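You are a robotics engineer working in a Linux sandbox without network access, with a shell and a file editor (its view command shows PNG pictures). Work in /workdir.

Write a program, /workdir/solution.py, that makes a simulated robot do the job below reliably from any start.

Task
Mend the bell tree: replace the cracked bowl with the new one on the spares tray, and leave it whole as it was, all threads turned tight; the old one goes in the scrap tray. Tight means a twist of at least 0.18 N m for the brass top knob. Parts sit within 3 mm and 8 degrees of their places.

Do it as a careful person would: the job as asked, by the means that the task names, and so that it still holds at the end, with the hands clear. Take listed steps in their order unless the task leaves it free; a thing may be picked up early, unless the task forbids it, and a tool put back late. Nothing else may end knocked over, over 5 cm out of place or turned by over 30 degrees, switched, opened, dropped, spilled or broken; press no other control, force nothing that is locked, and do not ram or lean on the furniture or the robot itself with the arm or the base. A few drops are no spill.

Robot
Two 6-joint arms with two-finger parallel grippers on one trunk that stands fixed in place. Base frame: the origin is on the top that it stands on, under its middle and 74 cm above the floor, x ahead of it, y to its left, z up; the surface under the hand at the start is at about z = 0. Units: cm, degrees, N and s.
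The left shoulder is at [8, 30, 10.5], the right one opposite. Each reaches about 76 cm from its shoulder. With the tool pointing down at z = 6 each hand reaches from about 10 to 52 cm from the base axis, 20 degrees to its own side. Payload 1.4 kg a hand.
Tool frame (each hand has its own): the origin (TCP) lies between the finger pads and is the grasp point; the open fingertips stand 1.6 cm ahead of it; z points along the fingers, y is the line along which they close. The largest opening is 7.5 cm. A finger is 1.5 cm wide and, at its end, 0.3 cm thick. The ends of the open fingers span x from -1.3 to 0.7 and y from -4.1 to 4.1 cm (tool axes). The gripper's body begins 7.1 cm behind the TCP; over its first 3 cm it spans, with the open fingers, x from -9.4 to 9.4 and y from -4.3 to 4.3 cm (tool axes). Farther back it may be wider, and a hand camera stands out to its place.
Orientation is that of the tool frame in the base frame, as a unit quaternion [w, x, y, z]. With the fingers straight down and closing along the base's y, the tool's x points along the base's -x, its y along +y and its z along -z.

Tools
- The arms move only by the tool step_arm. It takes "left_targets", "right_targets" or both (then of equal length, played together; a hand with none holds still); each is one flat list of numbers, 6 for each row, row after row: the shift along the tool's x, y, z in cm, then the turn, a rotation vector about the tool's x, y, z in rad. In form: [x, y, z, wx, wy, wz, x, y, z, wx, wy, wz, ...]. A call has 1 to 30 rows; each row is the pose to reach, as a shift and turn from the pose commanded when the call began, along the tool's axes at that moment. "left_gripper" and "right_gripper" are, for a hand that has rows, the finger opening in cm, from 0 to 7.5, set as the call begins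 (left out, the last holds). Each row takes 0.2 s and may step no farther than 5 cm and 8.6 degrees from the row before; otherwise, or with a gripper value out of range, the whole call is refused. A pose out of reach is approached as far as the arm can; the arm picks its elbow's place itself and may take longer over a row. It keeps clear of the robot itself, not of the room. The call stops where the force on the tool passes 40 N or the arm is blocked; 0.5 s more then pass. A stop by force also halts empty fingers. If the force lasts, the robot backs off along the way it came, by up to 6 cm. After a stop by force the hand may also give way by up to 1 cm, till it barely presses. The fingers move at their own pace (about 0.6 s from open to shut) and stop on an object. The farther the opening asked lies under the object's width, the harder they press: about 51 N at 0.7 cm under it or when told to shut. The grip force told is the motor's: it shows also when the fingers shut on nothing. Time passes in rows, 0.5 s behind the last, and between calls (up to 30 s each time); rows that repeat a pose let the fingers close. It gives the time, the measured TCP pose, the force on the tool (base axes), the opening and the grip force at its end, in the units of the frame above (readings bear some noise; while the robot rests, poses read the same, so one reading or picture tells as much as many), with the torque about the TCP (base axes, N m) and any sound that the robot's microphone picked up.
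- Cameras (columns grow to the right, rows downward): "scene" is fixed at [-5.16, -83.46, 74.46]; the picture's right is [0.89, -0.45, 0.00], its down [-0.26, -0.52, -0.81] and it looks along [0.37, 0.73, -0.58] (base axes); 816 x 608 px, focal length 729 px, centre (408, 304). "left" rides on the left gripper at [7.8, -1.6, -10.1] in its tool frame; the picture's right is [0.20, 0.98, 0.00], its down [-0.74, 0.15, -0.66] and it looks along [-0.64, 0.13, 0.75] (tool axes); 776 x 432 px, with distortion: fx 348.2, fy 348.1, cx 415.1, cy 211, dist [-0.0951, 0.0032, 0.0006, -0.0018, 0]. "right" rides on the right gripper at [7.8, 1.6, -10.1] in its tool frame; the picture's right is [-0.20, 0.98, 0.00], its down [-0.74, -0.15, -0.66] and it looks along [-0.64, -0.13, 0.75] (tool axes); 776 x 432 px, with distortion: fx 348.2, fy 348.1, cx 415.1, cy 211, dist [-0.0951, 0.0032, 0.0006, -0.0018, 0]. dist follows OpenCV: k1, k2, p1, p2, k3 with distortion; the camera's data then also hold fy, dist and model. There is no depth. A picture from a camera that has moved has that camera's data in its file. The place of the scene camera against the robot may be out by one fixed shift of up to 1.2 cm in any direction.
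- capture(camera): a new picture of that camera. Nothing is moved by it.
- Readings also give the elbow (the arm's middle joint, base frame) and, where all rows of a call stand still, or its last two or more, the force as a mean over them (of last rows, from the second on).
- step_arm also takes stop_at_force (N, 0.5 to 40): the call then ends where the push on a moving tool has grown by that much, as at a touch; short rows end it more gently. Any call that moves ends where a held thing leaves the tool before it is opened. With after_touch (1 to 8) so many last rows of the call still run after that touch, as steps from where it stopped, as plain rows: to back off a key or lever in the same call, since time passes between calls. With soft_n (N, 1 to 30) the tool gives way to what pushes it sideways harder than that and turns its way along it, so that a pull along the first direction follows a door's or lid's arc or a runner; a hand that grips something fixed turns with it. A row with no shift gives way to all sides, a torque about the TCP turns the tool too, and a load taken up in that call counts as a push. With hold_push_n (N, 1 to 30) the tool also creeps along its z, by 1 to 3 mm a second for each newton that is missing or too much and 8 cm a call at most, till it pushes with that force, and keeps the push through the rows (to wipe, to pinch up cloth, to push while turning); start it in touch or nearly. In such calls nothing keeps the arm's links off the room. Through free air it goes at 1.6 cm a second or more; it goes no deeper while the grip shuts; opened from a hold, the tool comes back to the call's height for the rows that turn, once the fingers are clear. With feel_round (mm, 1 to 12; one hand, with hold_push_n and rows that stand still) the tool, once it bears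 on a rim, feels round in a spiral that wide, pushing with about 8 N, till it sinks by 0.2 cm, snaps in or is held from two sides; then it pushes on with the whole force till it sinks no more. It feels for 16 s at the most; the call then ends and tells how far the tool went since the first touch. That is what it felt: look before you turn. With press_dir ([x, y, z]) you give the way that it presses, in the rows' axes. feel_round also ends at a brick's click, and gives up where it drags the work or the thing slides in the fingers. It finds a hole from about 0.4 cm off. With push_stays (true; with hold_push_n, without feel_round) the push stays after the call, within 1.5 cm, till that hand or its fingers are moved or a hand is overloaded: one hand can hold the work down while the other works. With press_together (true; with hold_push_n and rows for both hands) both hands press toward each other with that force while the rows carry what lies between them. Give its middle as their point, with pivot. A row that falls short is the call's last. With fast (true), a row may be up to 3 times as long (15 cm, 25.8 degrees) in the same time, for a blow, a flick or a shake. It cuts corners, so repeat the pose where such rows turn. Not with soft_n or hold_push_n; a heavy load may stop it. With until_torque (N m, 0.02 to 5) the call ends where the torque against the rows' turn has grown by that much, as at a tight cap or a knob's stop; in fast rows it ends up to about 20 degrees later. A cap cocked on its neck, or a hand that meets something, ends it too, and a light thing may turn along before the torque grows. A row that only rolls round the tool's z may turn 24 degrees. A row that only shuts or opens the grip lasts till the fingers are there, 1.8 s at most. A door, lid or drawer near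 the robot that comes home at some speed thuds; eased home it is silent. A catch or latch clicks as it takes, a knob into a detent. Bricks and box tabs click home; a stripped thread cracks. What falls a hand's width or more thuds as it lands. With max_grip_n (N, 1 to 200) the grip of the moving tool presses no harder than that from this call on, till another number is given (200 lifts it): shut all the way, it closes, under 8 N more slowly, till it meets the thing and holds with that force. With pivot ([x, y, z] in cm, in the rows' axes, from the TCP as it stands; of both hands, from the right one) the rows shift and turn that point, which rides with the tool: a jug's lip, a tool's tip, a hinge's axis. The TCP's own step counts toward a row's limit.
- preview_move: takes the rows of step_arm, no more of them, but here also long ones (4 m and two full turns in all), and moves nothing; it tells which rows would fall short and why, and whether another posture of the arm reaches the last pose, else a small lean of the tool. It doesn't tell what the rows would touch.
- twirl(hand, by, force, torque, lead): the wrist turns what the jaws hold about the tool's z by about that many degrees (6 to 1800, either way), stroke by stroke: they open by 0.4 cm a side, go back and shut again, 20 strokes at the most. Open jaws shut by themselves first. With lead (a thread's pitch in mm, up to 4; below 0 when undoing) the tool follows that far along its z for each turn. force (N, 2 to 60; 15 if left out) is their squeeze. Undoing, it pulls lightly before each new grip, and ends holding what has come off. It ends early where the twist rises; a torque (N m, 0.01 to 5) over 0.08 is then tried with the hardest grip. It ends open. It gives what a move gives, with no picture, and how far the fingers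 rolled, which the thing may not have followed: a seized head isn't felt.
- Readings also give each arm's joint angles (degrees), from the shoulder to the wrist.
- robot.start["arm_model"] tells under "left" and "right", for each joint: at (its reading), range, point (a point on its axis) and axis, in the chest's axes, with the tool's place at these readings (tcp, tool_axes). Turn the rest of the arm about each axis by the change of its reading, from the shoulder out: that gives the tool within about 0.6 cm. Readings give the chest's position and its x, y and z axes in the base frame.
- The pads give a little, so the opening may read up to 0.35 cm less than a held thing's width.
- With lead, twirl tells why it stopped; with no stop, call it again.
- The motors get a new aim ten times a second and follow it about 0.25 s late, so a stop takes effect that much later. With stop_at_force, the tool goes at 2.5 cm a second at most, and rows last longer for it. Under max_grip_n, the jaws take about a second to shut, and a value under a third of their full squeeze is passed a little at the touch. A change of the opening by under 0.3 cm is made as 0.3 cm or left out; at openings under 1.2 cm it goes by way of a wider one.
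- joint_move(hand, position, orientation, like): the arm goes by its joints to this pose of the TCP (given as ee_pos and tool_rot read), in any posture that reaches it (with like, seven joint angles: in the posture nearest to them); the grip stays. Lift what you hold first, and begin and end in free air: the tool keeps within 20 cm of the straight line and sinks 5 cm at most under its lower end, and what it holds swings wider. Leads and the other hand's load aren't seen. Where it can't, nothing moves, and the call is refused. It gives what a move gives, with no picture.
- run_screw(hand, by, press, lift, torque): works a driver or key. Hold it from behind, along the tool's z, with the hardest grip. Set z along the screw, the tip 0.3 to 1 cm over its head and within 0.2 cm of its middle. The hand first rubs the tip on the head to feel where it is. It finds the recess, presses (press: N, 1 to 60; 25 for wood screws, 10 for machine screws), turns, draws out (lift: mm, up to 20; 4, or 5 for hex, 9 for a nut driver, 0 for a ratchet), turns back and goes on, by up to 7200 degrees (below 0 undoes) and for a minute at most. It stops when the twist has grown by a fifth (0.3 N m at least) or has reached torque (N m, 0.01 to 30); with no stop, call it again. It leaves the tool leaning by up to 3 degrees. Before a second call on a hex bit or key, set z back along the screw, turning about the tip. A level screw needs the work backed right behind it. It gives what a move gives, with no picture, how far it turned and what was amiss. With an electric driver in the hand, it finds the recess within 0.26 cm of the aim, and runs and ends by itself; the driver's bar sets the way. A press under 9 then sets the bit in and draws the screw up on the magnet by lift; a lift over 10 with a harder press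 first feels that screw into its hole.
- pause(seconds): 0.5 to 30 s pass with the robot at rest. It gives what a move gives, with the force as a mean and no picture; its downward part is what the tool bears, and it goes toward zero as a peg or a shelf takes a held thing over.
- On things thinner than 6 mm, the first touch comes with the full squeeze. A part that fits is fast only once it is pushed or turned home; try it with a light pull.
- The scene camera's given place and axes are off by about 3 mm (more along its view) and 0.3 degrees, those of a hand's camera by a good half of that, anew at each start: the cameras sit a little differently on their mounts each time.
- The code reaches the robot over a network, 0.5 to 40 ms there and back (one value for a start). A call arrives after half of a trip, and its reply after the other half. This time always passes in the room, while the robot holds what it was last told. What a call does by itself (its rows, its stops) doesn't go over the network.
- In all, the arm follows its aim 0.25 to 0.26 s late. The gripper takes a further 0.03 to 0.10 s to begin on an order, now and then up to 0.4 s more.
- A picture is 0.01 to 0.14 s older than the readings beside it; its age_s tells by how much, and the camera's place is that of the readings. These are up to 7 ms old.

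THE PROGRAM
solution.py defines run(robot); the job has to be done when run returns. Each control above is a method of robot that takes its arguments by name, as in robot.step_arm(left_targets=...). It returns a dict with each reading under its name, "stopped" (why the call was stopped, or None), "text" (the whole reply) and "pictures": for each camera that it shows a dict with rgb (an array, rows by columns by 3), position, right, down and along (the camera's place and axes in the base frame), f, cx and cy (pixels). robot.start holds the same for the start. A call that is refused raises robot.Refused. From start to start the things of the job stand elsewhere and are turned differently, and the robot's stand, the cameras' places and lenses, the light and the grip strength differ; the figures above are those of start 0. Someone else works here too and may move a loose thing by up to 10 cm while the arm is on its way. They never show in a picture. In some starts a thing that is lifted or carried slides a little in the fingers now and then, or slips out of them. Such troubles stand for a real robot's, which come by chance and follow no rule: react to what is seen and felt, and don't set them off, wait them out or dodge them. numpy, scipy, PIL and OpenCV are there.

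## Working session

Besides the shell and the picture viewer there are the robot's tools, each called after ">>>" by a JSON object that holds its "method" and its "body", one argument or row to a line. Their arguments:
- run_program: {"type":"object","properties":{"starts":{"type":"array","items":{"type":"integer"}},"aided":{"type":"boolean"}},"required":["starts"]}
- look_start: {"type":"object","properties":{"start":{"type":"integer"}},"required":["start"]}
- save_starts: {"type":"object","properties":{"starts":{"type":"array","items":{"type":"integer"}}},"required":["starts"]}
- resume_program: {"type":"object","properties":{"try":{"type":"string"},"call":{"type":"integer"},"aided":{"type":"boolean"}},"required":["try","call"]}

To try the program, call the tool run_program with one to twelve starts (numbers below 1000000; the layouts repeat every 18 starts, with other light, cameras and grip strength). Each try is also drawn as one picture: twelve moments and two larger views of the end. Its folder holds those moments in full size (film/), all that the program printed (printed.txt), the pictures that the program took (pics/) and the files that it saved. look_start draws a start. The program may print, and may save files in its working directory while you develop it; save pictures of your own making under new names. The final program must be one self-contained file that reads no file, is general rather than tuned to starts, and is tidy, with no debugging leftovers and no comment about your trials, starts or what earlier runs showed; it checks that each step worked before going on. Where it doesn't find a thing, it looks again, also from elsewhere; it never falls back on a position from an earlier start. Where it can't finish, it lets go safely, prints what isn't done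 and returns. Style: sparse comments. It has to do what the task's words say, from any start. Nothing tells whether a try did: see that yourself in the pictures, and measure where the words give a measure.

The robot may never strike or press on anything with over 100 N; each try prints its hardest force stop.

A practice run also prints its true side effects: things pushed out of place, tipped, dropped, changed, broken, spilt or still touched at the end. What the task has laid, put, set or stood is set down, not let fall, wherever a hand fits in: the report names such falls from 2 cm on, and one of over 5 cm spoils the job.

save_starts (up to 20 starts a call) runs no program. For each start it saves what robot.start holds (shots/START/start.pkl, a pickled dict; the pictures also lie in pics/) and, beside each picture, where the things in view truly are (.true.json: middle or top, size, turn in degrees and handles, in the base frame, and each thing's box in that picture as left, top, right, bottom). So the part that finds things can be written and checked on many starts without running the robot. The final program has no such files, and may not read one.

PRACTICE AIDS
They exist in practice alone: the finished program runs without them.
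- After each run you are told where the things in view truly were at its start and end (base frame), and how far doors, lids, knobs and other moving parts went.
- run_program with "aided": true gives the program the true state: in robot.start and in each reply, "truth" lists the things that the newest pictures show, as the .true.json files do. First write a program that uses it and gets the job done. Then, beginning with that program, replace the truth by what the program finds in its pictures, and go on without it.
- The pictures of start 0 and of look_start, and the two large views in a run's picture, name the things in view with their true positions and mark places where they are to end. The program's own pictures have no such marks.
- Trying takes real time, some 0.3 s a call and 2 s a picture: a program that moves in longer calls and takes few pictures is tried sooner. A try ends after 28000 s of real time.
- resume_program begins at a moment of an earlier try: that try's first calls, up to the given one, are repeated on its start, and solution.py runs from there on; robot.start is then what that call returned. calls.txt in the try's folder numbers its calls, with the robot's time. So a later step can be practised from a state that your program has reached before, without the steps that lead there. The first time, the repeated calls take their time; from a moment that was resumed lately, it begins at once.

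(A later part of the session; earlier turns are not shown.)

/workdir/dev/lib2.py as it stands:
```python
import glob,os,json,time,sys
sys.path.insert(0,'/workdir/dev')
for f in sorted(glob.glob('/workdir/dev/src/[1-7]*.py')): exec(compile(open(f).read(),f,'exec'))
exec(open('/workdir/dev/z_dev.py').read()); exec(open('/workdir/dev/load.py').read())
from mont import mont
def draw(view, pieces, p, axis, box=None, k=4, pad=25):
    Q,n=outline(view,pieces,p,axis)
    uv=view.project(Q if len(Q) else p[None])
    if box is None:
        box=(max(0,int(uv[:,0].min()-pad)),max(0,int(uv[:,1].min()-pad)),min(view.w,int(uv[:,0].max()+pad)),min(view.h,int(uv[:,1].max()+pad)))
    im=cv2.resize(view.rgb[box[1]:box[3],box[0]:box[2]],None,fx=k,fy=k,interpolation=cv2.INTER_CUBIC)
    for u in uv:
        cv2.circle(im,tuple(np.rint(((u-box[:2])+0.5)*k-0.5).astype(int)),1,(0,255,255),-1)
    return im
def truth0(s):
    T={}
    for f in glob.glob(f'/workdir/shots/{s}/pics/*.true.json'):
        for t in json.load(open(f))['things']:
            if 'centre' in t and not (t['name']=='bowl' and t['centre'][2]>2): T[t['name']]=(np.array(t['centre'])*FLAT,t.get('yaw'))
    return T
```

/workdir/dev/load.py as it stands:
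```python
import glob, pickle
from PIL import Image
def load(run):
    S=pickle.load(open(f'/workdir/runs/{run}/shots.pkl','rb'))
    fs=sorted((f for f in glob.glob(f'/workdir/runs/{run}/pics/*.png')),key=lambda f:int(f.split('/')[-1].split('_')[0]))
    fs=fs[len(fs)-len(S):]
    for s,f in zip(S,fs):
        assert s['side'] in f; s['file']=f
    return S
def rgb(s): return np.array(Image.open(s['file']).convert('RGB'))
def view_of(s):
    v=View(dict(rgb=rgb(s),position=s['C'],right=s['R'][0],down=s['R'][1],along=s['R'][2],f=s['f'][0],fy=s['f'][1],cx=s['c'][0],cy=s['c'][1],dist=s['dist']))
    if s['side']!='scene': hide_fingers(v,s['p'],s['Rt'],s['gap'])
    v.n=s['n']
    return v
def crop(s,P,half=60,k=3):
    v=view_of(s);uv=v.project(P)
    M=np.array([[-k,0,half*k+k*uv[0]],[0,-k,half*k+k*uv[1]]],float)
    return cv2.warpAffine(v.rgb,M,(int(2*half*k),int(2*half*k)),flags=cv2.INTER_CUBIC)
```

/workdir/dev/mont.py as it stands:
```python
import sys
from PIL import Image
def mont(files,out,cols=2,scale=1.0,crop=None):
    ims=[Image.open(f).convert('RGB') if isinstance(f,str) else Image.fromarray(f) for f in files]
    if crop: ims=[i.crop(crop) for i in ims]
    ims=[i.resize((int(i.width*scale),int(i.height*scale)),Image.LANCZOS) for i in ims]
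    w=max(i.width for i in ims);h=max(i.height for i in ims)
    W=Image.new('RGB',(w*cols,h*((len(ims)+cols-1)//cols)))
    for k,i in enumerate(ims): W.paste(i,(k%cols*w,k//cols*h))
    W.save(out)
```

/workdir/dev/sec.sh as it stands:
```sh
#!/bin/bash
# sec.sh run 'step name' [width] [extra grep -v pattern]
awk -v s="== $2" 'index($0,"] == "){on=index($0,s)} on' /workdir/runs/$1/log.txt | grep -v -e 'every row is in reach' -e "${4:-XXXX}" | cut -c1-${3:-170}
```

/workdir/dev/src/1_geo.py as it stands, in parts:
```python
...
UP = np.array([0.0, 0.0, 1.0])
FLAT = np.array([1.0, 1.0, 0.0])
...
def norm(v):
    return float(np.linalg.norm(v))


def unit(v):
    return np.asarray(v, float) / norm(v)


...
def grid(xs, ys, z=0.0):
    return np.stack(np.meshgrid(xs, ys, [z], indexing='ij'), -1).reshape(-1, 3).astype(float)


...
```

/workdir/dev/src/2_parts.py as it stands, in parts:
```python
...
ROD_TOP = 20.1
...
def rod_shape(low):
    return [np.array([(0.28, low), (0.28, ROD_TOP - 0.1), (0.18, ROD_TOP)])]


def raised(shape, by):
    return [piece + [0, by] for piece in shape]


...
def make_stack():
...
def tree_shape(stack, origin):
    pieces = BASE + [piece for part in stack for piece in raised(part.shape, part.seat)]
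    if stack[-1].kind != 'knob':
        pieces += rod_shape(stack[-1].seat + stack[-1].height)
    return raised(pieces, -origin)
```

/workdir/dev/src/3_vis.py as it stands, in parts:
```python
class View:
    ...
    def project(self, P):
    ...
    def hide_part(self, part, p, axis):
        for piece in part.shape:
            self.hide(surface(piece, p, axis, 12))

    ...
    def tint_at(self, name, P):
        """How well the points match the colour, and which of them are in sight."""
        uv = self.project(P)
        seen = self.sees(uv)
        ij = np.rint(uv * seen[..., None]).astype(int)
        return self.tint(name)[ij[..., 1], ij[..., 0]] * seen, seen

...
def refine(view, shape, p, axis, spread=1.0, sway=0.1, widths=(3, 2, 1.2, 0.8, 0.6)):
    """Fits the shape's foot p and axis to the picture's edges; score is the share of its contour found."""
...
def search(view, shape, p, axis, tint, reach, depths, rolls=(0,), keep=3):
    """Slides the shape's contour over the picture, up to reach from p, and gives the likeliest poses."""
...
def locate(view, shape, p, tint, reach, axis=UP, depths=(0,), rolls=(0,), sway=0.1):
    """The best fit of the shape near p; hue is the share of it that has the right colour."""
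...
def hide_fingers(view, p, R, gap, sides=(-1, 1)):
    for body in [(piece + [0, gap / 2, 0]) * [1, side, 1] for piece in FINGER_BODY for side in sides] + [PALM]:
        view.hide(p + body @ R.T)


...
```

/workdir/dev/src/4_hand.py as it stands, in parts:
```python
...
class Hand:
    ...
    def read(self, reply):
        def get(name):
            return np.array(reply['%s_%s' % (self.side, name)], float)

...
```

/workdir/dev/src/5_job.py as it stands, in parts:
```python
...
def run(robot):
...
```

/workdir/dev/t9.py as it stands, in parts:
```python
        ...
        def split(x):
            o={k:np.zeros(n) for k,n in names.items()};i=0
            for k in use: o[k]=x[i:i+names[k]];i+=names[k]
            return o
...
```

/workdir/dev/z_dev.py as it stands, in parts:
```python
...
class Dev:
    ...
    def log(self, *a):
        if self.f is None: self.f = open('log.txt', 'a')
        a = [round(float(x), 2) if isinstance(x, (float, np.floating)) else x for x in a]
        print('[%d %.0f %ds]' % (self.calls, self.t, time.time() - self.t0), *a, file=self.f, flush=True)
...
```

View /workdir/pics/z.png

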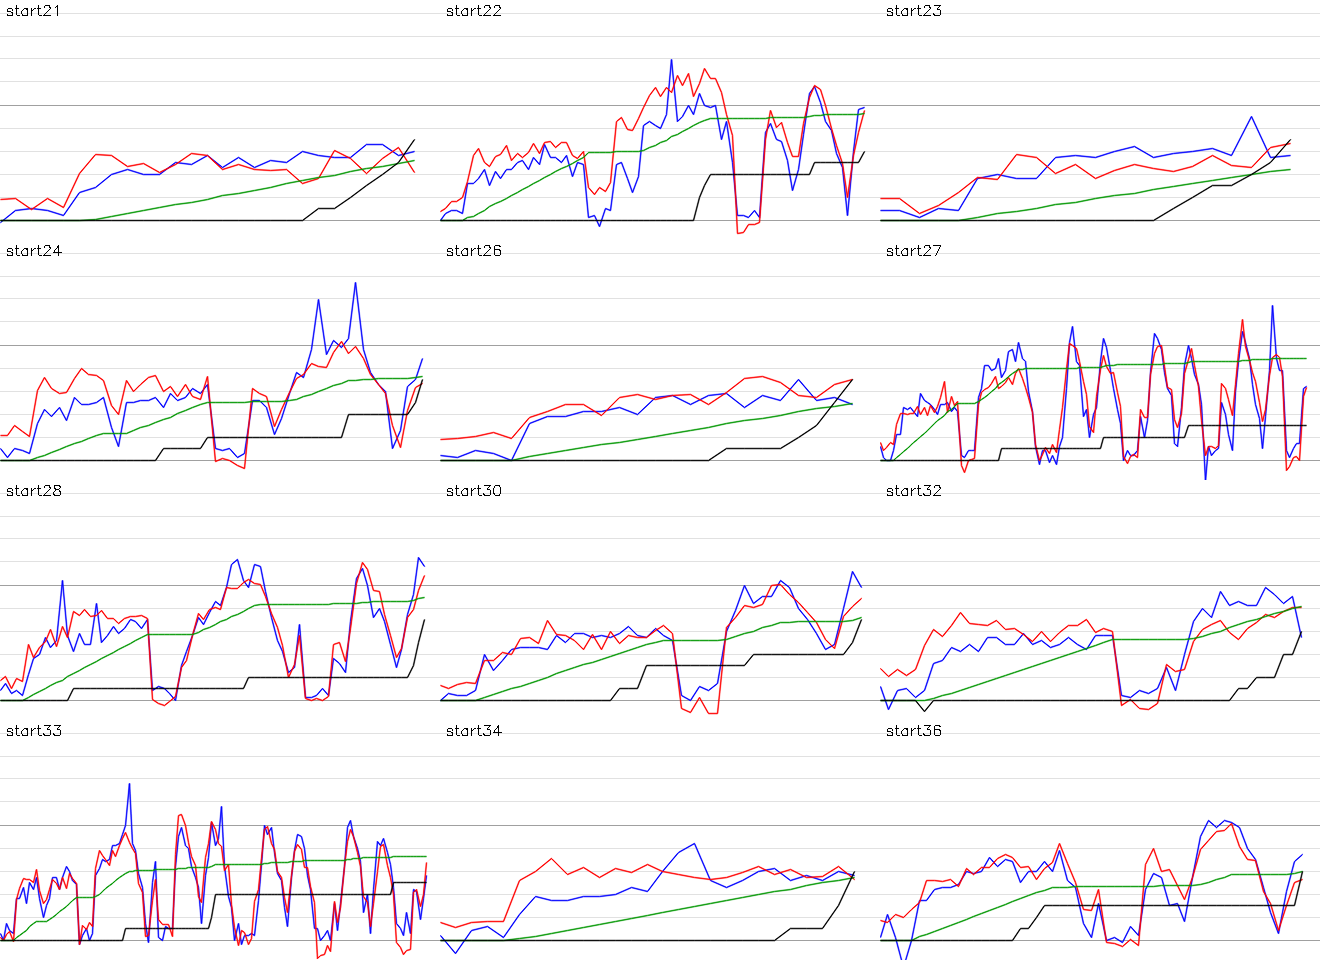

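```bash
cd /workdir/runs; grep -B2 -A5 'left the tool' 013_start21/log.txt | grep -v 'in reach' | cut -c1-200; echo;  grep -B5 -A5 'left the tool' 013_start34/log.txt | grep -v 'in reach'| cut -c1-200; cd ../dev; ./sec.sh 013_start21 'putting on the knob' 330 'shot\|fit\|] do \|mv l\|tighten' | sed "s/('bell tr', 12.4, //; s/('brass t', 2.5, //" | head -42
```

```text
[299 392 773s]     mv l [40.01 25.72  1.66] err [0.09 0.03 0.11] [0.2 0.1 0.3] F [ 1.5 -0.8  1.4] Tz 0.04 gap 6.21 0.0
[300 394 775s]     mv l [40.01 25.72  1.66] err [ 0.08 -0.09  0.07] [-0.2 -0.5  0.1] F [ 1.5 -0.6  2.1] Tz 0.03 gap 4.22 25.6
[301 397 779s]     mv l [40.01 25.72  5.16] err [-0.1   0.05 -0.45] [ 0.   0.3 -0. ] F [-0.3  0.7  1.1] Tz 0.02 gap 0.0 0.0 stopped in row 3 (left hand): the held thing left the tool; the commanded po
[302 398 779s]     mv l [39.9  25.77  4.71] err [-0.  0. -0.] [-0.  0. -0.] F [-0.1 -0.1 -1. ] Tz 0.01 gap 6.21 0.0
[303 399 780s]     mv l [40.19 25.72  5.56] err [-0.09 -0.02 -0.29] [ 0.2  0.2 -0.1] F [ 1.6  0.4 -1.7] Tz 0.01 gap 6.21 0.1
[306 400 781s]     mv l [38.7  25.91  5.31] err [-0.1   0.08 -0.12] [0.  0.3 0.1] F [ 2.3 -0.6 -0.3] Tz 0.0 gap 7.49 0.1

[218 310 670s]   shot 49 right scrapping the cracked bowl
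[218 310 670s]   fit tree [23.49 -5.27 11.3 ] [-0.5 -0.6] score 0.75 hue 0.47 sup 236.01
[219 310 671s]     mv r [23.28 -5.56 13.11] err [ 0.12 -0.07 -0.01] [-0.2 -0.1 -0. ] F [0.6 0.6 2.3] Tz 0.0 gap 7.51 0.0
[220 311 671s]     mv r [23.28 -5.56 13.11] err [-0.    0.    0.02] [-0.3 -0.1  0.1] F [1.7 1.3 1.5] Tz 0.0 gap 7.51 0.0
[221 314 677s]     mv r [23.28 -5.56 13.11] err [-0.08  0.09  0.  ] [-0.1  0.1  0. ] F [0.2 0.8 0. ] Tz 0.04 gap 4.75 27.0
[222 315 680s]     mv r [23.28 -5.56 14.71] err [-0.06  0.05 -0.11] [-0.1  0.1  0. ] F [-0.1 -0.8 -0.6] Tz 0.0 gap 3.35 0.0 stopped in row 2 (right hand): the held thing left the tool; the commanded p
[223 316 682s]     mv r [23.22 -5.51 14.61] err [0.03 0.03 0.01] [ 0.1 -0.1 -0. ] F [ 0.3  0.4 -0.3] Tz 0.02 gap 7.4 0.2
[225 318 683s]     mv r [20.21 -9.99 24.  ] err [ 0.09  0.22 -0.06] [ 0.2 -0.2  0.2] F [3.8 2.8 5.3] Tz 0.11 gap 7.4 0.0
[226 319 684s] anchor [-0.01  0.04 -0.01]
[227 319 685s]   shot 50 right scrapping the cracked bowl
[455 532 982s] == putting on the knob [[18.4, 5.0, 10.1], -87.0, 0), ('bowl', 4.8, [18.5, 5.0, 12.1], 118.0, 0), ('bowl', 4.4, [18.4, 4.9, 14.6], -108.0, 0), ('wooden ', 1.5, [18.4, 5.1, 16.6], -94.0, 0), ('bowl', 4.0, [18.4, 4.9, 17.1], -104.0, 0), ('red col', 2.1, [18.4, 5.0, 18.4], -96.0, 0), ('brass t', 2.5
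[472 552 1002s] hole [-0.15  0.37  0.34] [ 1.01 -0.84] each [-0.29  0.49  0.35] [-0.29  0.03  0.43] tips [16.92  4.86 20.16] [19.9   5.55 20.02] TRUE [[18.4, 5.0, 10.1], -87.0, 0), [18.1, 5.1, 21.7], -15.0, 2)]
[476 554 1005s] hole [ 0.12 -0.09  0.58] [ 0.04 -0.87] each [-0.01  0.03  0.57] [0.18 0.01 0.69] tips [16.92  4.86 20.16] [19.91  5.54 20.02] TRUE [[18.4, 5.0, 10.1], -87.0, 0), [18.3, 4.6, 21.9], -15.0, 2)]
[480 557 1007s] crept 4 [-0.01 -0.01  0.06] [[18.4, 5.0, 10.1], -87.0, 0), [18.3, 4.7, 21.5], -15.0, 2)]
[481 558 1013s] stir 0.25 0.72
[482 561 1029s] stir 0.5 0.74
[483 564 1046s] over seat 0.66
[486 565 1050s] hole [ 0.15 -0.18  0.74] [ 0.93 -1.63] each [ 0.01 -0.06  0.75] [-0.04 -0.61  0.82] tips [16.91  4.84 20.16] [19.92  5.54 20.02] TRUE [[18.4, 5.0, 10.1], -87.0, 0), [18.4, 4.5, 22.0], -15.0, 1)]
[490 566 1053s] hole [ 0.12 -0.08  0.44] [ 0.47 -1.32] each [-0.06  0.08  0.47] [-0.03 -0.45  0.55] tips [16.87  4.8  20.16] [19.9   5.55 20.02] TRUE [[18.4, 5.0, 10.1], -87.0, 0), [18.3, 4.6, 21.8], -15.0, 2)]
[492 568 1055s] crept 2 [-0.02 -0.03  0.09] [[18.4, 5.0, 10.1], -87.0, 0), [18.1, 4.8, 21.4], -15.0, 2)]
[493 570 1061s] stir 0.25 0.73
[494 572 1079s] stir 0.5 0.74
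[495 575 1096s] over seat 0.62
[498 576 1100s] hole [-0.06  0.11  0.72] [ 1.75 -2.01] each [-0.23  0.26  0.71] [-0.19 -0.2   0.83] tips [16.88  4.81 20.16] [19.9   5.55 20.02] TRUE [[18.4, 5.0, 10.1], -87.0, 0), [18.2, 4.8, 22.1], -15.0, 1)]
[502 578 1104s] hole [-0.01  0.02  0.44] [-0.3   0.18] each [-0.16  0.15  0.46] [-0.15 -0.31  0.52] tips [16.87  4.8  20.16] [19.9   5.55 20.02] TRUE [[18.4, 5.0, 10.1], -87.0, 0), [18.2, 4.8, 21.7], -15.0, 1)]
[505 580 1107s] crept 3 [0.   0.02 0.12] [[18.4, 5.0, 10.1], -87.0, 0), [18.2, 4.7, 21.4], -15.0, 1)]
[506 582 1115s] stir 0.25 0.79
[507 584 1135s] stir 0.5 0.78
[508 587 1151s] over seat 0.68
[511 588 1155s] hole [-0.13  0.13  0.8 ] [ 0.41 -0.58] each [-0.29  0.28  0.82] [-0.36 -0.39  0.88] tips [16.83  4.76 20.16] [19.91  5.54 20.02] TRUE [[18.4, 5.0, 10.1], -87.0, 0), [18.1, 4.9, 22.1], -15.0, 1)]
[515 590 1158s] hole [-0.1   0.11  0.76] [-1.88  0.76] each [-0.22  0.22  0.76] [-0.25 -0.23  0.83] tips [16.86  4.79 20.16] [19.91  5.54 20.02] TRUE [[18.4, 5.0, 10.1], -87.0, 0), [18.1, 4.8, 22.1], -15.0, 1)]
[518 592 1161s] crept 3 [-0.03 -0.03  0.03] [[18.4, 5.0, 10.1], -87.0, 0), [18.3, 4.7, 21.5], -15.0, 1)]
[519 593 1167s] stir 0.25 0.74
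[520 596 1185s] stir 0.5 0.73
[521 599 1201s] over seat 0.69
[524 600 1205s] hole [ 0.14 -0.06  0.7 ] [ 0.59 -0.27] each [0.01 0.07 0.71] [ 0.02 -0.35  0.79] tips [16.91  4.84 20.16] [19.9   5.55 20.02] TRUE [[18.4, 5.0, 10.1], -87.0, 0), [18.4, 4.6, 22.0], -15.0, 2)]
[527 600 1208s] hole [ 0.16 -0.07  0.68] [ 1.25 -1.33] each [-0.01  0.08  0.7 ] [ 0.04 -0.36  0.77] tips [16.88  4.81 20.16] [19.89  5.55 20.02] TRUE [[18.4, 5.0, 10.1], -87.0, 0), [18.4, 4.6, 22.0], -15.0, 2)]
[529 602 1210s] crept 2 [ 0.01 -0.   -0.02] [[18.4, 5.0, 10.1], -87.0, 0), [18.2, 4.7, 21.6], -15.0, 2)]
[530 604 1214s] stir 0.25 0.66
[531 606 1228s] stir 0.5 0.64
[532 609 1242s] over seat 0.64
[539 612 1249s] hole [-0.07  0.5   0.48] [ 1.05 -1.14] each [-0.14  0.56  0.47] [-0.21  0.17  0.53] tips [16.88  4.88 20.13] [19.91  5.52 20.02] TRUE [[18.4, 5.0, 10.1], -87.0, 0), [18.2, 5.2, 21.8], -15.0, 2)]
[543 614 1252s] hole [-0.04 -0.24  0.55] [ 1.55 -1.73] each [-0.23 -0.08  0.6 ] [-0.11 -0.43  0.64] tips [16.97  4.98 20.13] [19.91  5.52 20.02] TRUE [[18.4, 5.0, 10.1], -87.0, 0), [18.3, 4.7, 21.9], -15.0, 2)]
[546 616 1254s] crept 3 [0.05 0.   0.  ] [[18.4, 5.0, 10.1], -87.0, 0), [18.3, 4.8, 21.5], -15.0, 2)]
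[547 618 1260s] over seat 0.02
[646 819 2216s] seat off the knob -0.05 0.76 0.84
```

```bash
cd /workdir/dev; ./sec.sh 013_start21 'putting on the knob' 130 | sed -n '16,34p'; grep -E 'hole' ../runs/013_start21/log.txt | sed 's/.*tips \(\[[^]]*\]\).*/\1/' | tr '\n' ' '; cat > t18.py <<'EOF'
exec(open('/workdir/dev/lib2.py').read())
S=load('013_start21')
ims=[]
for s in S:
    if s['side']=='left' and 466<s['call']<478:
        v=view_of(s);tip=np.array([16.92,4.86,20.16]);uv=v.project(tip).astype(int)
        print(s['n'],s['call'],uv)
        ims.append(draw(v,tree_shape(make_stack()[:-1],ROD_TOP),tip,UP,box=(uv[0]-70,max(uv[1]-130,0),uv[0]+70,max(uv[1]-130,0)+200),k=3)[::-1,::-1])
cv2.imwrite('/workdir/pics/z.png',np.hstack(ims)[...,::-1])
EOF
python3 t18.py
```

```text
[469 550 999s]   fit tree [19.97  5.52 20.02] [0.4 0.1] score 0.7 hue 0.76 sup 168.29
[470 552 1000s]     mv l [16.73  5.07 22.79] err [-0.16  0.36 -0.44] [1.1 0.4 0.2] F [-0.7  1.6 -2.5] Tz 0.0 gap 2.4 26.9
[471 552 1001s]   shot 119 left putting on the knob
[471 552 1001s]   fit held [16.63  5.35 20.51] [ 0.7 -0.4] score 0.79 hue 0.98 sup 41.54
[472 552 1001s]   shot 120 right putting on the knob
[472 552 1002s]   fit far [19.61  5.58 20.45] [ 1.8 -0. ] score 0.81 hue 0.63 sup 11.3
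[472 552 1002s] hole [-0.15  0.37  0.34] [ 1.01 -0.84] each [-0.29  0.49  0.35] [-0.29  0.03  0.43] tips [16.92  4.86 20.16] [19.9
[473 553 1002s]     mv l [16.72  5.07 22.65] err [-0.13  0.33 -0.31] [1.  0.3 0.2] F [-0.5  1.3 -1.6] Tz 0.02 gap 2.4 27.4
[474 554 1003s]     mv l [16.72  5.07 22.65] err [ 0.11 -0.1  -0.09] [0.8 0.3 0.2] F [-1.4  2.3 -4.1] Tz 0.06 gap 2.4 27.1
[475 554 1004s]   shot 121 left putting on the knob
[475 554 1004s]   fit held [16.91  4.89 20.73] [-0.4 -0.4] score 0.76 hue 0.98 sup 38.53
[476 554 1004s]   shot 122 right putting on the knob
[476 554 1005s]   fit far [20.1   5.55 20.71] [1.6 1.6] score 0.82 hue 0.66 sup 11.38
[476 554 1005s] hole [ 0.12 -0.09  0.58] [ 0.04 -0.87] each [-0.01  0.03  0.57] [0.18 0.01 0.69] tips [16.92  4.86 20.16] [19.91  
[477 555 1005s]     mv l [16.62  5.14 22.48] err [ 0.12 -0.16  0.03] [0.8 0.2 0.1] F [ 0.1 -1.3  0.3] Tz -0.04 gap 2.4 27.2
[478 556 1006s]     mv l [16.59  5.2  22.31] err [ 0.07 -0.09  0.04] [1.  0.2 0.2] F [ 0.7 -1.1  0.5] Tz 0.02 gap 2.4 27.0
[479 556 1006s]     mv l [16.62  5.15 22.15] err [ 0.11 -0.04  0.02] [1.  0.3 0.2] F [ 0.3 -0.8  1.4] Tz 0.06 gap 2.4 26.9
[480 557 1007s]     mv l [16.61  5.1  22.17] err [ 0.11 -0.04 -0.04] [1.  0.3 0.1] F [ 0.3 -0.5  0.5] Tz 0.01 gap 2.4 27.3
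[480 557 1007s] crept 4 [-0.01 -0.01  0.06] [('bell tr', 12.4, [18.4, 5.0, 10.1], -87.0, 0), ('brass t', 2.5, [18.3, 4.7, 21.5], -
[16.99  5.15 20.18] [16.94  5.1  20.18] [17.    5.17 20.18] [16.95  5.1  20.14] [16.92  5.07 20.14] [17.1   5.08 20.21] [17.1   5.08 20.21] [17.08  5.05 20.14] [17.02  4.98 20.14] [17.03  5.   20.14] [17.03  4.99 20.14] [16.97  5.15 20.17] [16.99  5.17 20.17] [16.95  5.14 20.17] [17.08  4.98 20.08] [17.07  4.97 20.08] [16.92  4.86 20.16] [16.92  4.86 20.16] [16.91  4.84 20.16] [16.87  4.8  20.16] [16.88  4.81 20.16] [16.87  4.8  20.16] [16.83  4.76 20.16] [16.86  4.79 20.16] [16.91  4.84 20.16] [16.88  4.81 20.16] [16.88  4.88 20.13] [16.97  4.98 20.13] 117 468 [404 164]
119 471 [421 147]
121 475 [427 136]
```

View /workdir/pics/z.png

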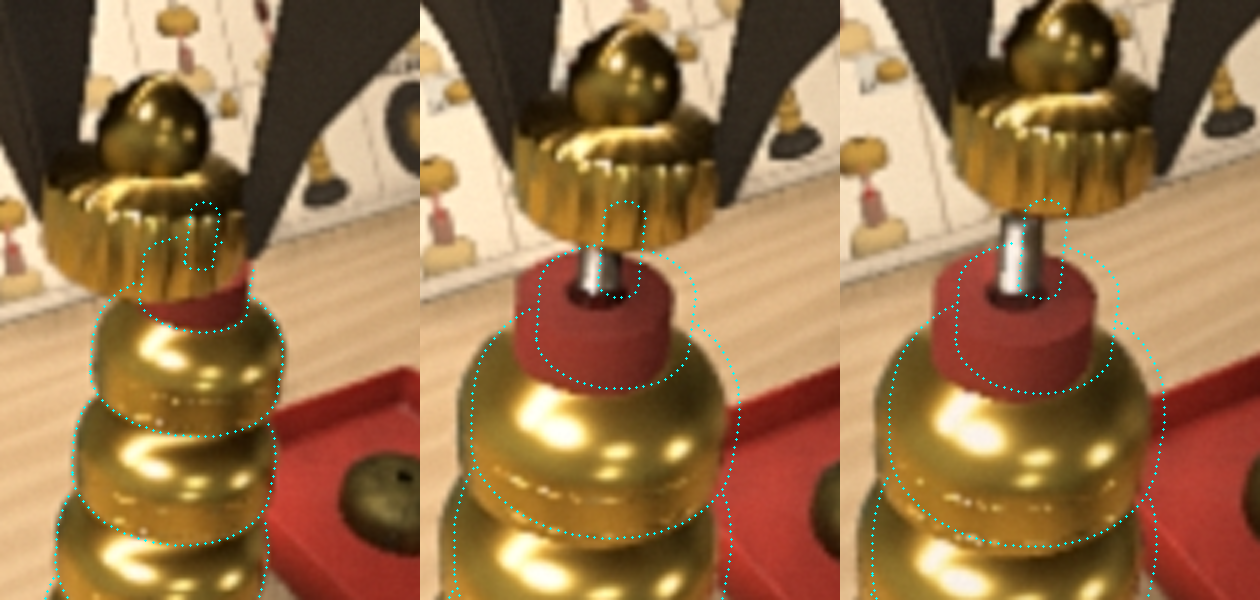

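```bash
cd /workdir/dev; cat > t19.py <<'EOF'
exec(open('/workdir/dev/lib2.py').read())
import re
from multiprocessing import Pool
V=lambda s:np.array(s.split(),float)
def one(run):
    S=load(run);out=[];full=make_stack();last={}
    for l in open(f'/workdir/runs/{run}/log.txt'):
        m=re.search(r'== putting on (.*?) \[',l)
        if m: i=7 if 'new' in m.group(1) else [p.name for p in full].index(m.group(1));part,stack=full[i],full[:i]
        m=re.search(r'shot (\d+) (\w+)',l)
        if m: last[m.group(2)]=int(m.group(1));side=m.group(2)
        m=re.search(r'fit (held|far|tree) \[(.*?)\] \[(.*?)\]',l)
        if m: last[m.group(1)+side]=(V(m.group(2)),unit(np.r_[np.radians(V(m.group(3))),1]))
        m=re.search(r'hole .*tips \[(.*?)\] \[(.*?)\] TRUE (.*)',l)
        if m:
            T=eval(m.group(3))
            if len(T)<2: continue
            true=np.array(T[1][2])-T[0][2];true[2]=T[1][2][2]-ROD_TOP
            row=[int(run.split('start')[1]),i]
            for k,(sd,nm) in enumerate((('left','held'),('right','far'))):
                v=view_of(S[last[sd]]);p,a=last[nm+sd];v.hide_part(part,p,a);tip,ax=last['tree'+sd]
                if k: sl=S[last['left']];hide_fingers(v,sl['p']+tip-last['treeleft'][0],sl['Rt'],sl['gap'])
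                mid=p+a*part.height/2;aside=unit(np.cross(tip-v.C,UP));along=unit(tip-v.C);upp=np.cross(aside,along)
                old=V(m.group(k+1))
                tree=locate(v,tree_shape(stack,ROD_TOP),tip,'tree',0.6,ax,sway=0.01)
                t1=tree.p-along*(along@(tree.p-tip))
                top=stack[-1];rod=raised(rod_shape(max(top.seat+top.height,ROD_TOP-4)),-ROD_TOP)
                f=refine(v,rod,t1,ax,0.1,0.002,(1.4,1,0.7));t2=f.p if f.score>.4 else t1
                row+=[(mid-t-true)@aside for t in (old,t1,t2)]+[(mid-t-true)@upp for t in (old,t1)]+[tree.score]
            out.append(row)
    return out
runs=[d.split('/')[-1] for d in sorted(glob.glob('/workdir/runs/013_*'))]
R=np.array(sum(Pool(4).map(one,runs),[]));np.save('/tmp/R.npy',R)
print('cols: lat old,tree,rod | up old,tree | score  (left, right)')
print('mean',R[:,2:].mean(0));print('std ',R[:,2:].std(0));print('max ',np.abs(R[:,2:]).max(0));print('minscore',R[:,[7,13]].min(0))
for s in np.unique(R[:,0]): print(s,R[R[:,0]==s,2:].mean(0))
for s in np.unique(R[:,1]): print(s,R[R[:,1]==s,2:].mean(0),R[R[:,1]==s,2:].std(0))
EOF
nproc; time python3 t19.py
```

```text
2
cols: lat old,tree,rod | up old,tree | score  (left, right)
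mean [-0.04 -0.02 -0.02  0.   -0.06  0.72  0.01 -0.    0.01  0.05  0.05  0.75]
std  [0.09 0.06 0.05 0.08 0.1  0.05 0.05 0.05 0.05 0.06 0.06 0.03]
max  [0.38 0.18 0.17 0.22 0.37 0.81 0.18 0.17 0.18 0.18 0.17 0.81]
minscore [0.59 0.68]
21.0 [-0.16 -0.06 -0.06 -0.08 -0.06  0.69  0.06  0.03  0.06  0.11  0.1   0.71]
22.0 [-0.03 -0.03 -0.03  0.05 -0.09  0.75 -0.06 -0.07 -0.06  0.05  0.04  0.75]
23.0 [-0.05 -0.05 -0.02 -0.08 -0.11  0.74 -0.01 -0.03 -0.01  0.03  0.03  0.75]
24.0 [-0.02 -0.02 -0.02  0.02 -0.06  0.71  0.07  0.05  0.07  0.04  0.04  0.76]
26.0 [ 0.03  0.04  0.02  0.02  0.    0.69  0.01 -0.01  0.01  0.1   0.1   0.73]
27.0 [-0.03 -0.01 -0.03 -0.03 -0.08  0.71 -0.02 -0.04 -0.02  0.03  0.03  0.76]
28.0 [-0.06 -0.07 -0.06  0.02 -0.05  0.72  0.04  0.04  0.05  0.02  0.02  0.75]
30.0 [-0.04 -0.02 -0.03  0.07 -0.06  0.73 -0.   -0.01 -0.    0.05  0.05  0.76]
32.0 [ 0.    0.01  0.01  0.04 -0.    0.7   0.04  0.03  0.04  0.03  0.03  0.78]
33.0 [ 0.02  0.04  0.02  0.09 -0.03  0.74 -0.01  0.01 -0.01  0.03  0.03  0.77]
34.0 [-0.04 -0.04 -0.03 -0.02 -0.1   0.71 -0.   -0.03 -0.    0.09  0.08  0.75]
36.0 [-0.04  0.   -0.02 -0.05 -0.08  0.72 -0.03 -0.05 -0.03  0.03  0.03  0.76]
7.0 [-0.02 -0.   -0.01 -0.03 -0.21  0.76  0.01  0.    0.01  0.    0.01  0.78] [0.04 0.04 0.03 0.05 0.07 0.02 0.05 0.05 0.05 0.05 0.05 0.02]
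8.0 [-0.04 -0.03 -0.04  0.04 -0.08  0.76  0.01  0.01  0.01  0.06  0.05  0.77] [0.04 0.04 0.04 0.1  0.13 0.02 0.06 0.06 0.06 0.04 0.04 0.02]
9.0 [ 0.   -0.01  0.   -0.04 -0.11  0.72 -0.01 -0.02 -0.01 -0.01 -0.01  0.76] [0.05 0.06 0.05 0.07 0.05 0.03 0.04 0.05 0.04 0.06 0.06 0.02]
10.0 [-0.03 -0.02 -0.03  0.04  0.    0.73  0.04  0.03  0.04  0.1   0.1   0.74] [0.04 0.04 0.04 0.07 0.04 0.04 0.05 0.05 0.05 0.03 0.03 0.02]
11.0 [-0.03 -0.02 -0.02 -0.03 -0.07  0.68  0.   -0.01  0.    0.01  0.01  0.74] [0.05 0.07 0.06 0.07 0.06 0.04 0.06 0.05 0.06 0.05 0.05 0.02]
12.0 [-0.02 -0.02 -0.01  0.03  0.    0.71 -0.01 -0.03 -0.01  0.1   0.1   0.74] [0.06 0.07 0.04 0.06 0.04 0.04 0.05 0.05 0.05 0.03 0.03 0.02]
13.0 [-0.14 -0.03 -0.05 -0.01  0.01  0.68  0.03 -0.01  0.03  0.09  0.08  0.73] [0.15 0.08 0.07 0.1  0.05 0.04 0.05 0.04 0.05 0.04 0.04 0.02]
real	0m36.686s
user	1m7.010s
sys	0m1.778s
```

```bash
cd /workdir/dev; cat > moved.py <<'EOF'
import pickle,glob,sys,numpy as np,re
for d in sorted(sum([glob.glob('/workdir/runs/%s_*'%a) for a in sys.argv[1:]],[])):
    last={};out=[];tag=''
    for l in open(d+'/log.txt'):
        m=re.search(r'\] == (.*?) \[',l)
        if m: tag=m.group(1)
        m=re.search(r'^\[(\d+).*fit ((?:the|bowl|spacer)[^[]*) \[(.*?)\].*score (\S+) hue (\S+)',l)
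        if m:
            p=np.array(m.group(3).split(),float);n=m.group(2)
            if n in last and np.linalg.norm((p-last[n])[:2])>0.8 or float(m.group(4))<.62: out.append((m.group(1),n,(p-last.get(n,p)).round(1).tolist(),m.group(4),m.group(5)))
            last[n]=p
        m=re.search(r'^\[(\d+).*fit held \[(.*?)\] \[(.*?)\].*score (\S+) hue (\S+)',l)
        if m and (np.abs(np.array(m.group(3).split(),float)).max()>7 or float(m.group(4))<.6): out.append((m.group(1),tag[-8:],'held',m.group(3),m.group(4)))
    print(d.split('/')[-1],out)
EOF
python3 moved.py 012 013
```

```text
012_start20 []
012_start21 []
012_start22 []
012_start25 []
012_start26 []
012_start27 []
012_start28 []
012_start29 []
012_start30 []
012_start31 [('374', 'bowl 6', [-2.6, 0.2, 3.8], '0.16', '0.0'), ('381', 'bowl 6', [-6.9, 2.6, -3.8], '0.81', '0.94')]
012_start33 []
012_start35 []
013_start21 []
013_start22 []
013_start23 []
013_start24 []
013_start26 []
013_start27 []
013_start28 []
013_start30 [('431', 'the knob', [0.1, -0.0, -0.0], '0.61', '0.98'), ('433', 'the knob', [-0.2, 0.1, 0.0], '0.6', '0.97')]
013_start32 []
013_start33 []
013_start34 [('445', 'the knob', [-0.1, -0.1, -0.1], '0.6', '0.97')]
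013_start36 []
```

```bash
cd /workdir/runs; grep -h 'seat off' 013*/log.txt | python3 -c "
import sys,re,numpy as np,collections
D=collections.defaultdict(list)
for l in sys.stdin:
    w=l.split('seat off ')[1].split();D[' '.join(w[:-3])].append(list(map(float,w[-3:])))
for k,v in D.items(): v=np.array(v);print(k,len(v),v.min(0),v.mean(0).round(2),v.max(0))
"; for d in 013*; do ../dev/sec.sh $d scrapping 200 | grep 'fit held\|scrap name' | cut -c15-; done | head -12; cat > /tmp/t.py <<'EOF'
exec(open('/workdir/dev/lib2.py').read())
disc=grid(np.arange(-3,3.1,.5),np.arange(-3,3.1,.5));disc=disc[np.linalg.norm(disc,axis=1)<=3.2]
for d in sorted(glob.glob('/workdir/runs/013_*')):
    S=load(d.split('/')[-1]);out=[];seen_tag=set()
    for s in S:
        if s['side']=='left' and s['tag'].startswith('taking off') and s['p'][2]<8 and s['tag'] not in seen_tag:
            seen_tag.add(s['tag']);part=[p for p in make_stack() if s['tag'].endswith(p.name)][0]
            v=view_of(s);foot=s['p']-(part.bite+1.66)*UP+.35*unit(s['Rt'][:,2]*FLAT);v.hide_part(part,foot,UP)
            t,seen=v.tint_at('table',foot*FLAT+disc);out.append((round(float((t[seen]>.5).mean()),2),round(float(seen.mean()),1)))
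    print(d[-2:],out)
EOF
python3 /tmp/t.py
```

```text
the new bowl 12 [-0.07  0.74  0.65] [-0.05  0.78  0.78] [-0.02  0.8   0.88]
spacer 5 12 [-0.04  0.7   0.49] [0.04 0.75 0.56] [0.14 0.8  0.63]
bowl 5 12 [-0.05  0.68  0.74] [0.02 0.74 0.79] [0.12 0.78 0.84]
spacer 6 12 [0.   0.77 0.45] [0.04 0.8  0.57] [0.11 0.83 0.63]
bowl 6 12 [-0.05  0.76  0.73] [-0.02  0.79  0.79] [0.01 0.82 0.85]
the collar 12 [-0.05  0.72  0.69] [-0.03  0.8   0.84] [-0.01  0.84  0.98]
the knob 10 [-0.05  0.65  0.74] [0.02 0.77 0.88] [0.12 0.81 0.96]
   fit held [ 22.36 -12.52   4.59] [ 0.7 -1.1] score 0.75 hue 0.64 sup 47.72
 scrap namespace(p=array([ 24.02, -11.47,  -0.  ]), yaw=-6.8, score=0.7040826847301374)
   fit held [ 25.97 -15.14   4.26] [-0.8 -0.4] score 0.84 hue 0.62 sup 58.82
 scrap namespace(p=array([ 27.46, -14.18,   0.  ]), yaw=0.0, score=0.5948636389669485)
   fit held [ 27.76 -14.2    4.35] [-0.8 -0.3] score 0.84 hue 0.63 sup 59.29
 scrap namespace(p=array([ 29.58, -12.74,   0.  ]), yaw=13.8, score=0.6490722742084215)
   fit held [ 25.62 -17.1    4.63] [-0.8  0.3] score 0.83 hue 0.5 sup 55.53
 scrap namespace(p=array([ 27.54, -17.33,   0.  ]), yaw=6.0, score=0.6375674365994273)
   fit held [ 27.53 -15.3    4.44] [-1.3  0. ] score 0.82 hue 0.53 sup 56.18
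 scrap namespace(p=array([ 28.73, -14.18,   0.  ]), yaw=84.2, score=0.6012281717543899)
   fit held [ 26.06 -10.66   4.05] [-0.5 -0. ] score 0.83 hue 0.68 sup 59.23
 scrap namespace(p=array([27.92, -8.89,  0.  ]), yaw=28.0, score=0.6378454797591169)
21 [(1.0, 1.0), (1.0, 1.0), (1.0, 1.0), (1.0, 1.0), (1.0, 1.0), (1.0, 1.0)]
22 [(1.0, 1.0), (1.0, 1.0), (1.0, 1.0), (1.0, 1.0), (1.0, 1.0), (1.0, 1.0)]
23 [(1.0, 1.0), (1.0, 1.0), (1.0, 1.0), (1.0, 1.0), (1.0, 1.0), (1.0, 1.0)]
24 [(1.0, 1.0), (1.0, 1.0), (1.0, 1.0), (1.0, 1.0), (1.0, 1.0), (1.0, 1.0)]
26 [(1.0, 1.0), (1.0, 1.0), (1.0, 1.0), (1.0, 1.0), (1.0, 1.0), (1.0, 1.0)]
27 [(1.0, 1.0), (1.0, 1.0), (1.0, 1.0), (1.0, 1.0), (1.0, 1.0), (1.0, 1.0)]
28 [(1.0, 1.0), (1.0, 1.0), (1.0, 1.0), (1.0, 1.0), (1.0, 1.0), (1.0, 1.0)]
30 [(1.0, 1.0), (1.0, 1.0), (1.0, 1.0), (1.0, 0.9), (1.0, 1.0), (1.0, 0.9)]
32 [(1.0, 1.0), (1.0, 1.0), (1.0, 1.0), (1.0, 1.0), (1.0, 1.0), (1.0, 1.0)]
33 [(1.0, 1.0), (1.0, 1.0), (1.0, 1.0), (1.0, 1.0), (1.0, 1.0), (1.0, 1.0)]
34 [(1.0, 1.0), (1.0, 1.0), (1.0, 1.0), (1.0, 1.0), (1.0, 1.0), (1.0, 1.0)]
36 [(1.0, 1.0), (1.0, 1.0), (1.0, 1.0), (1.0, 1.0), (1.0, 1.0), (1.0, 1.0)]
```

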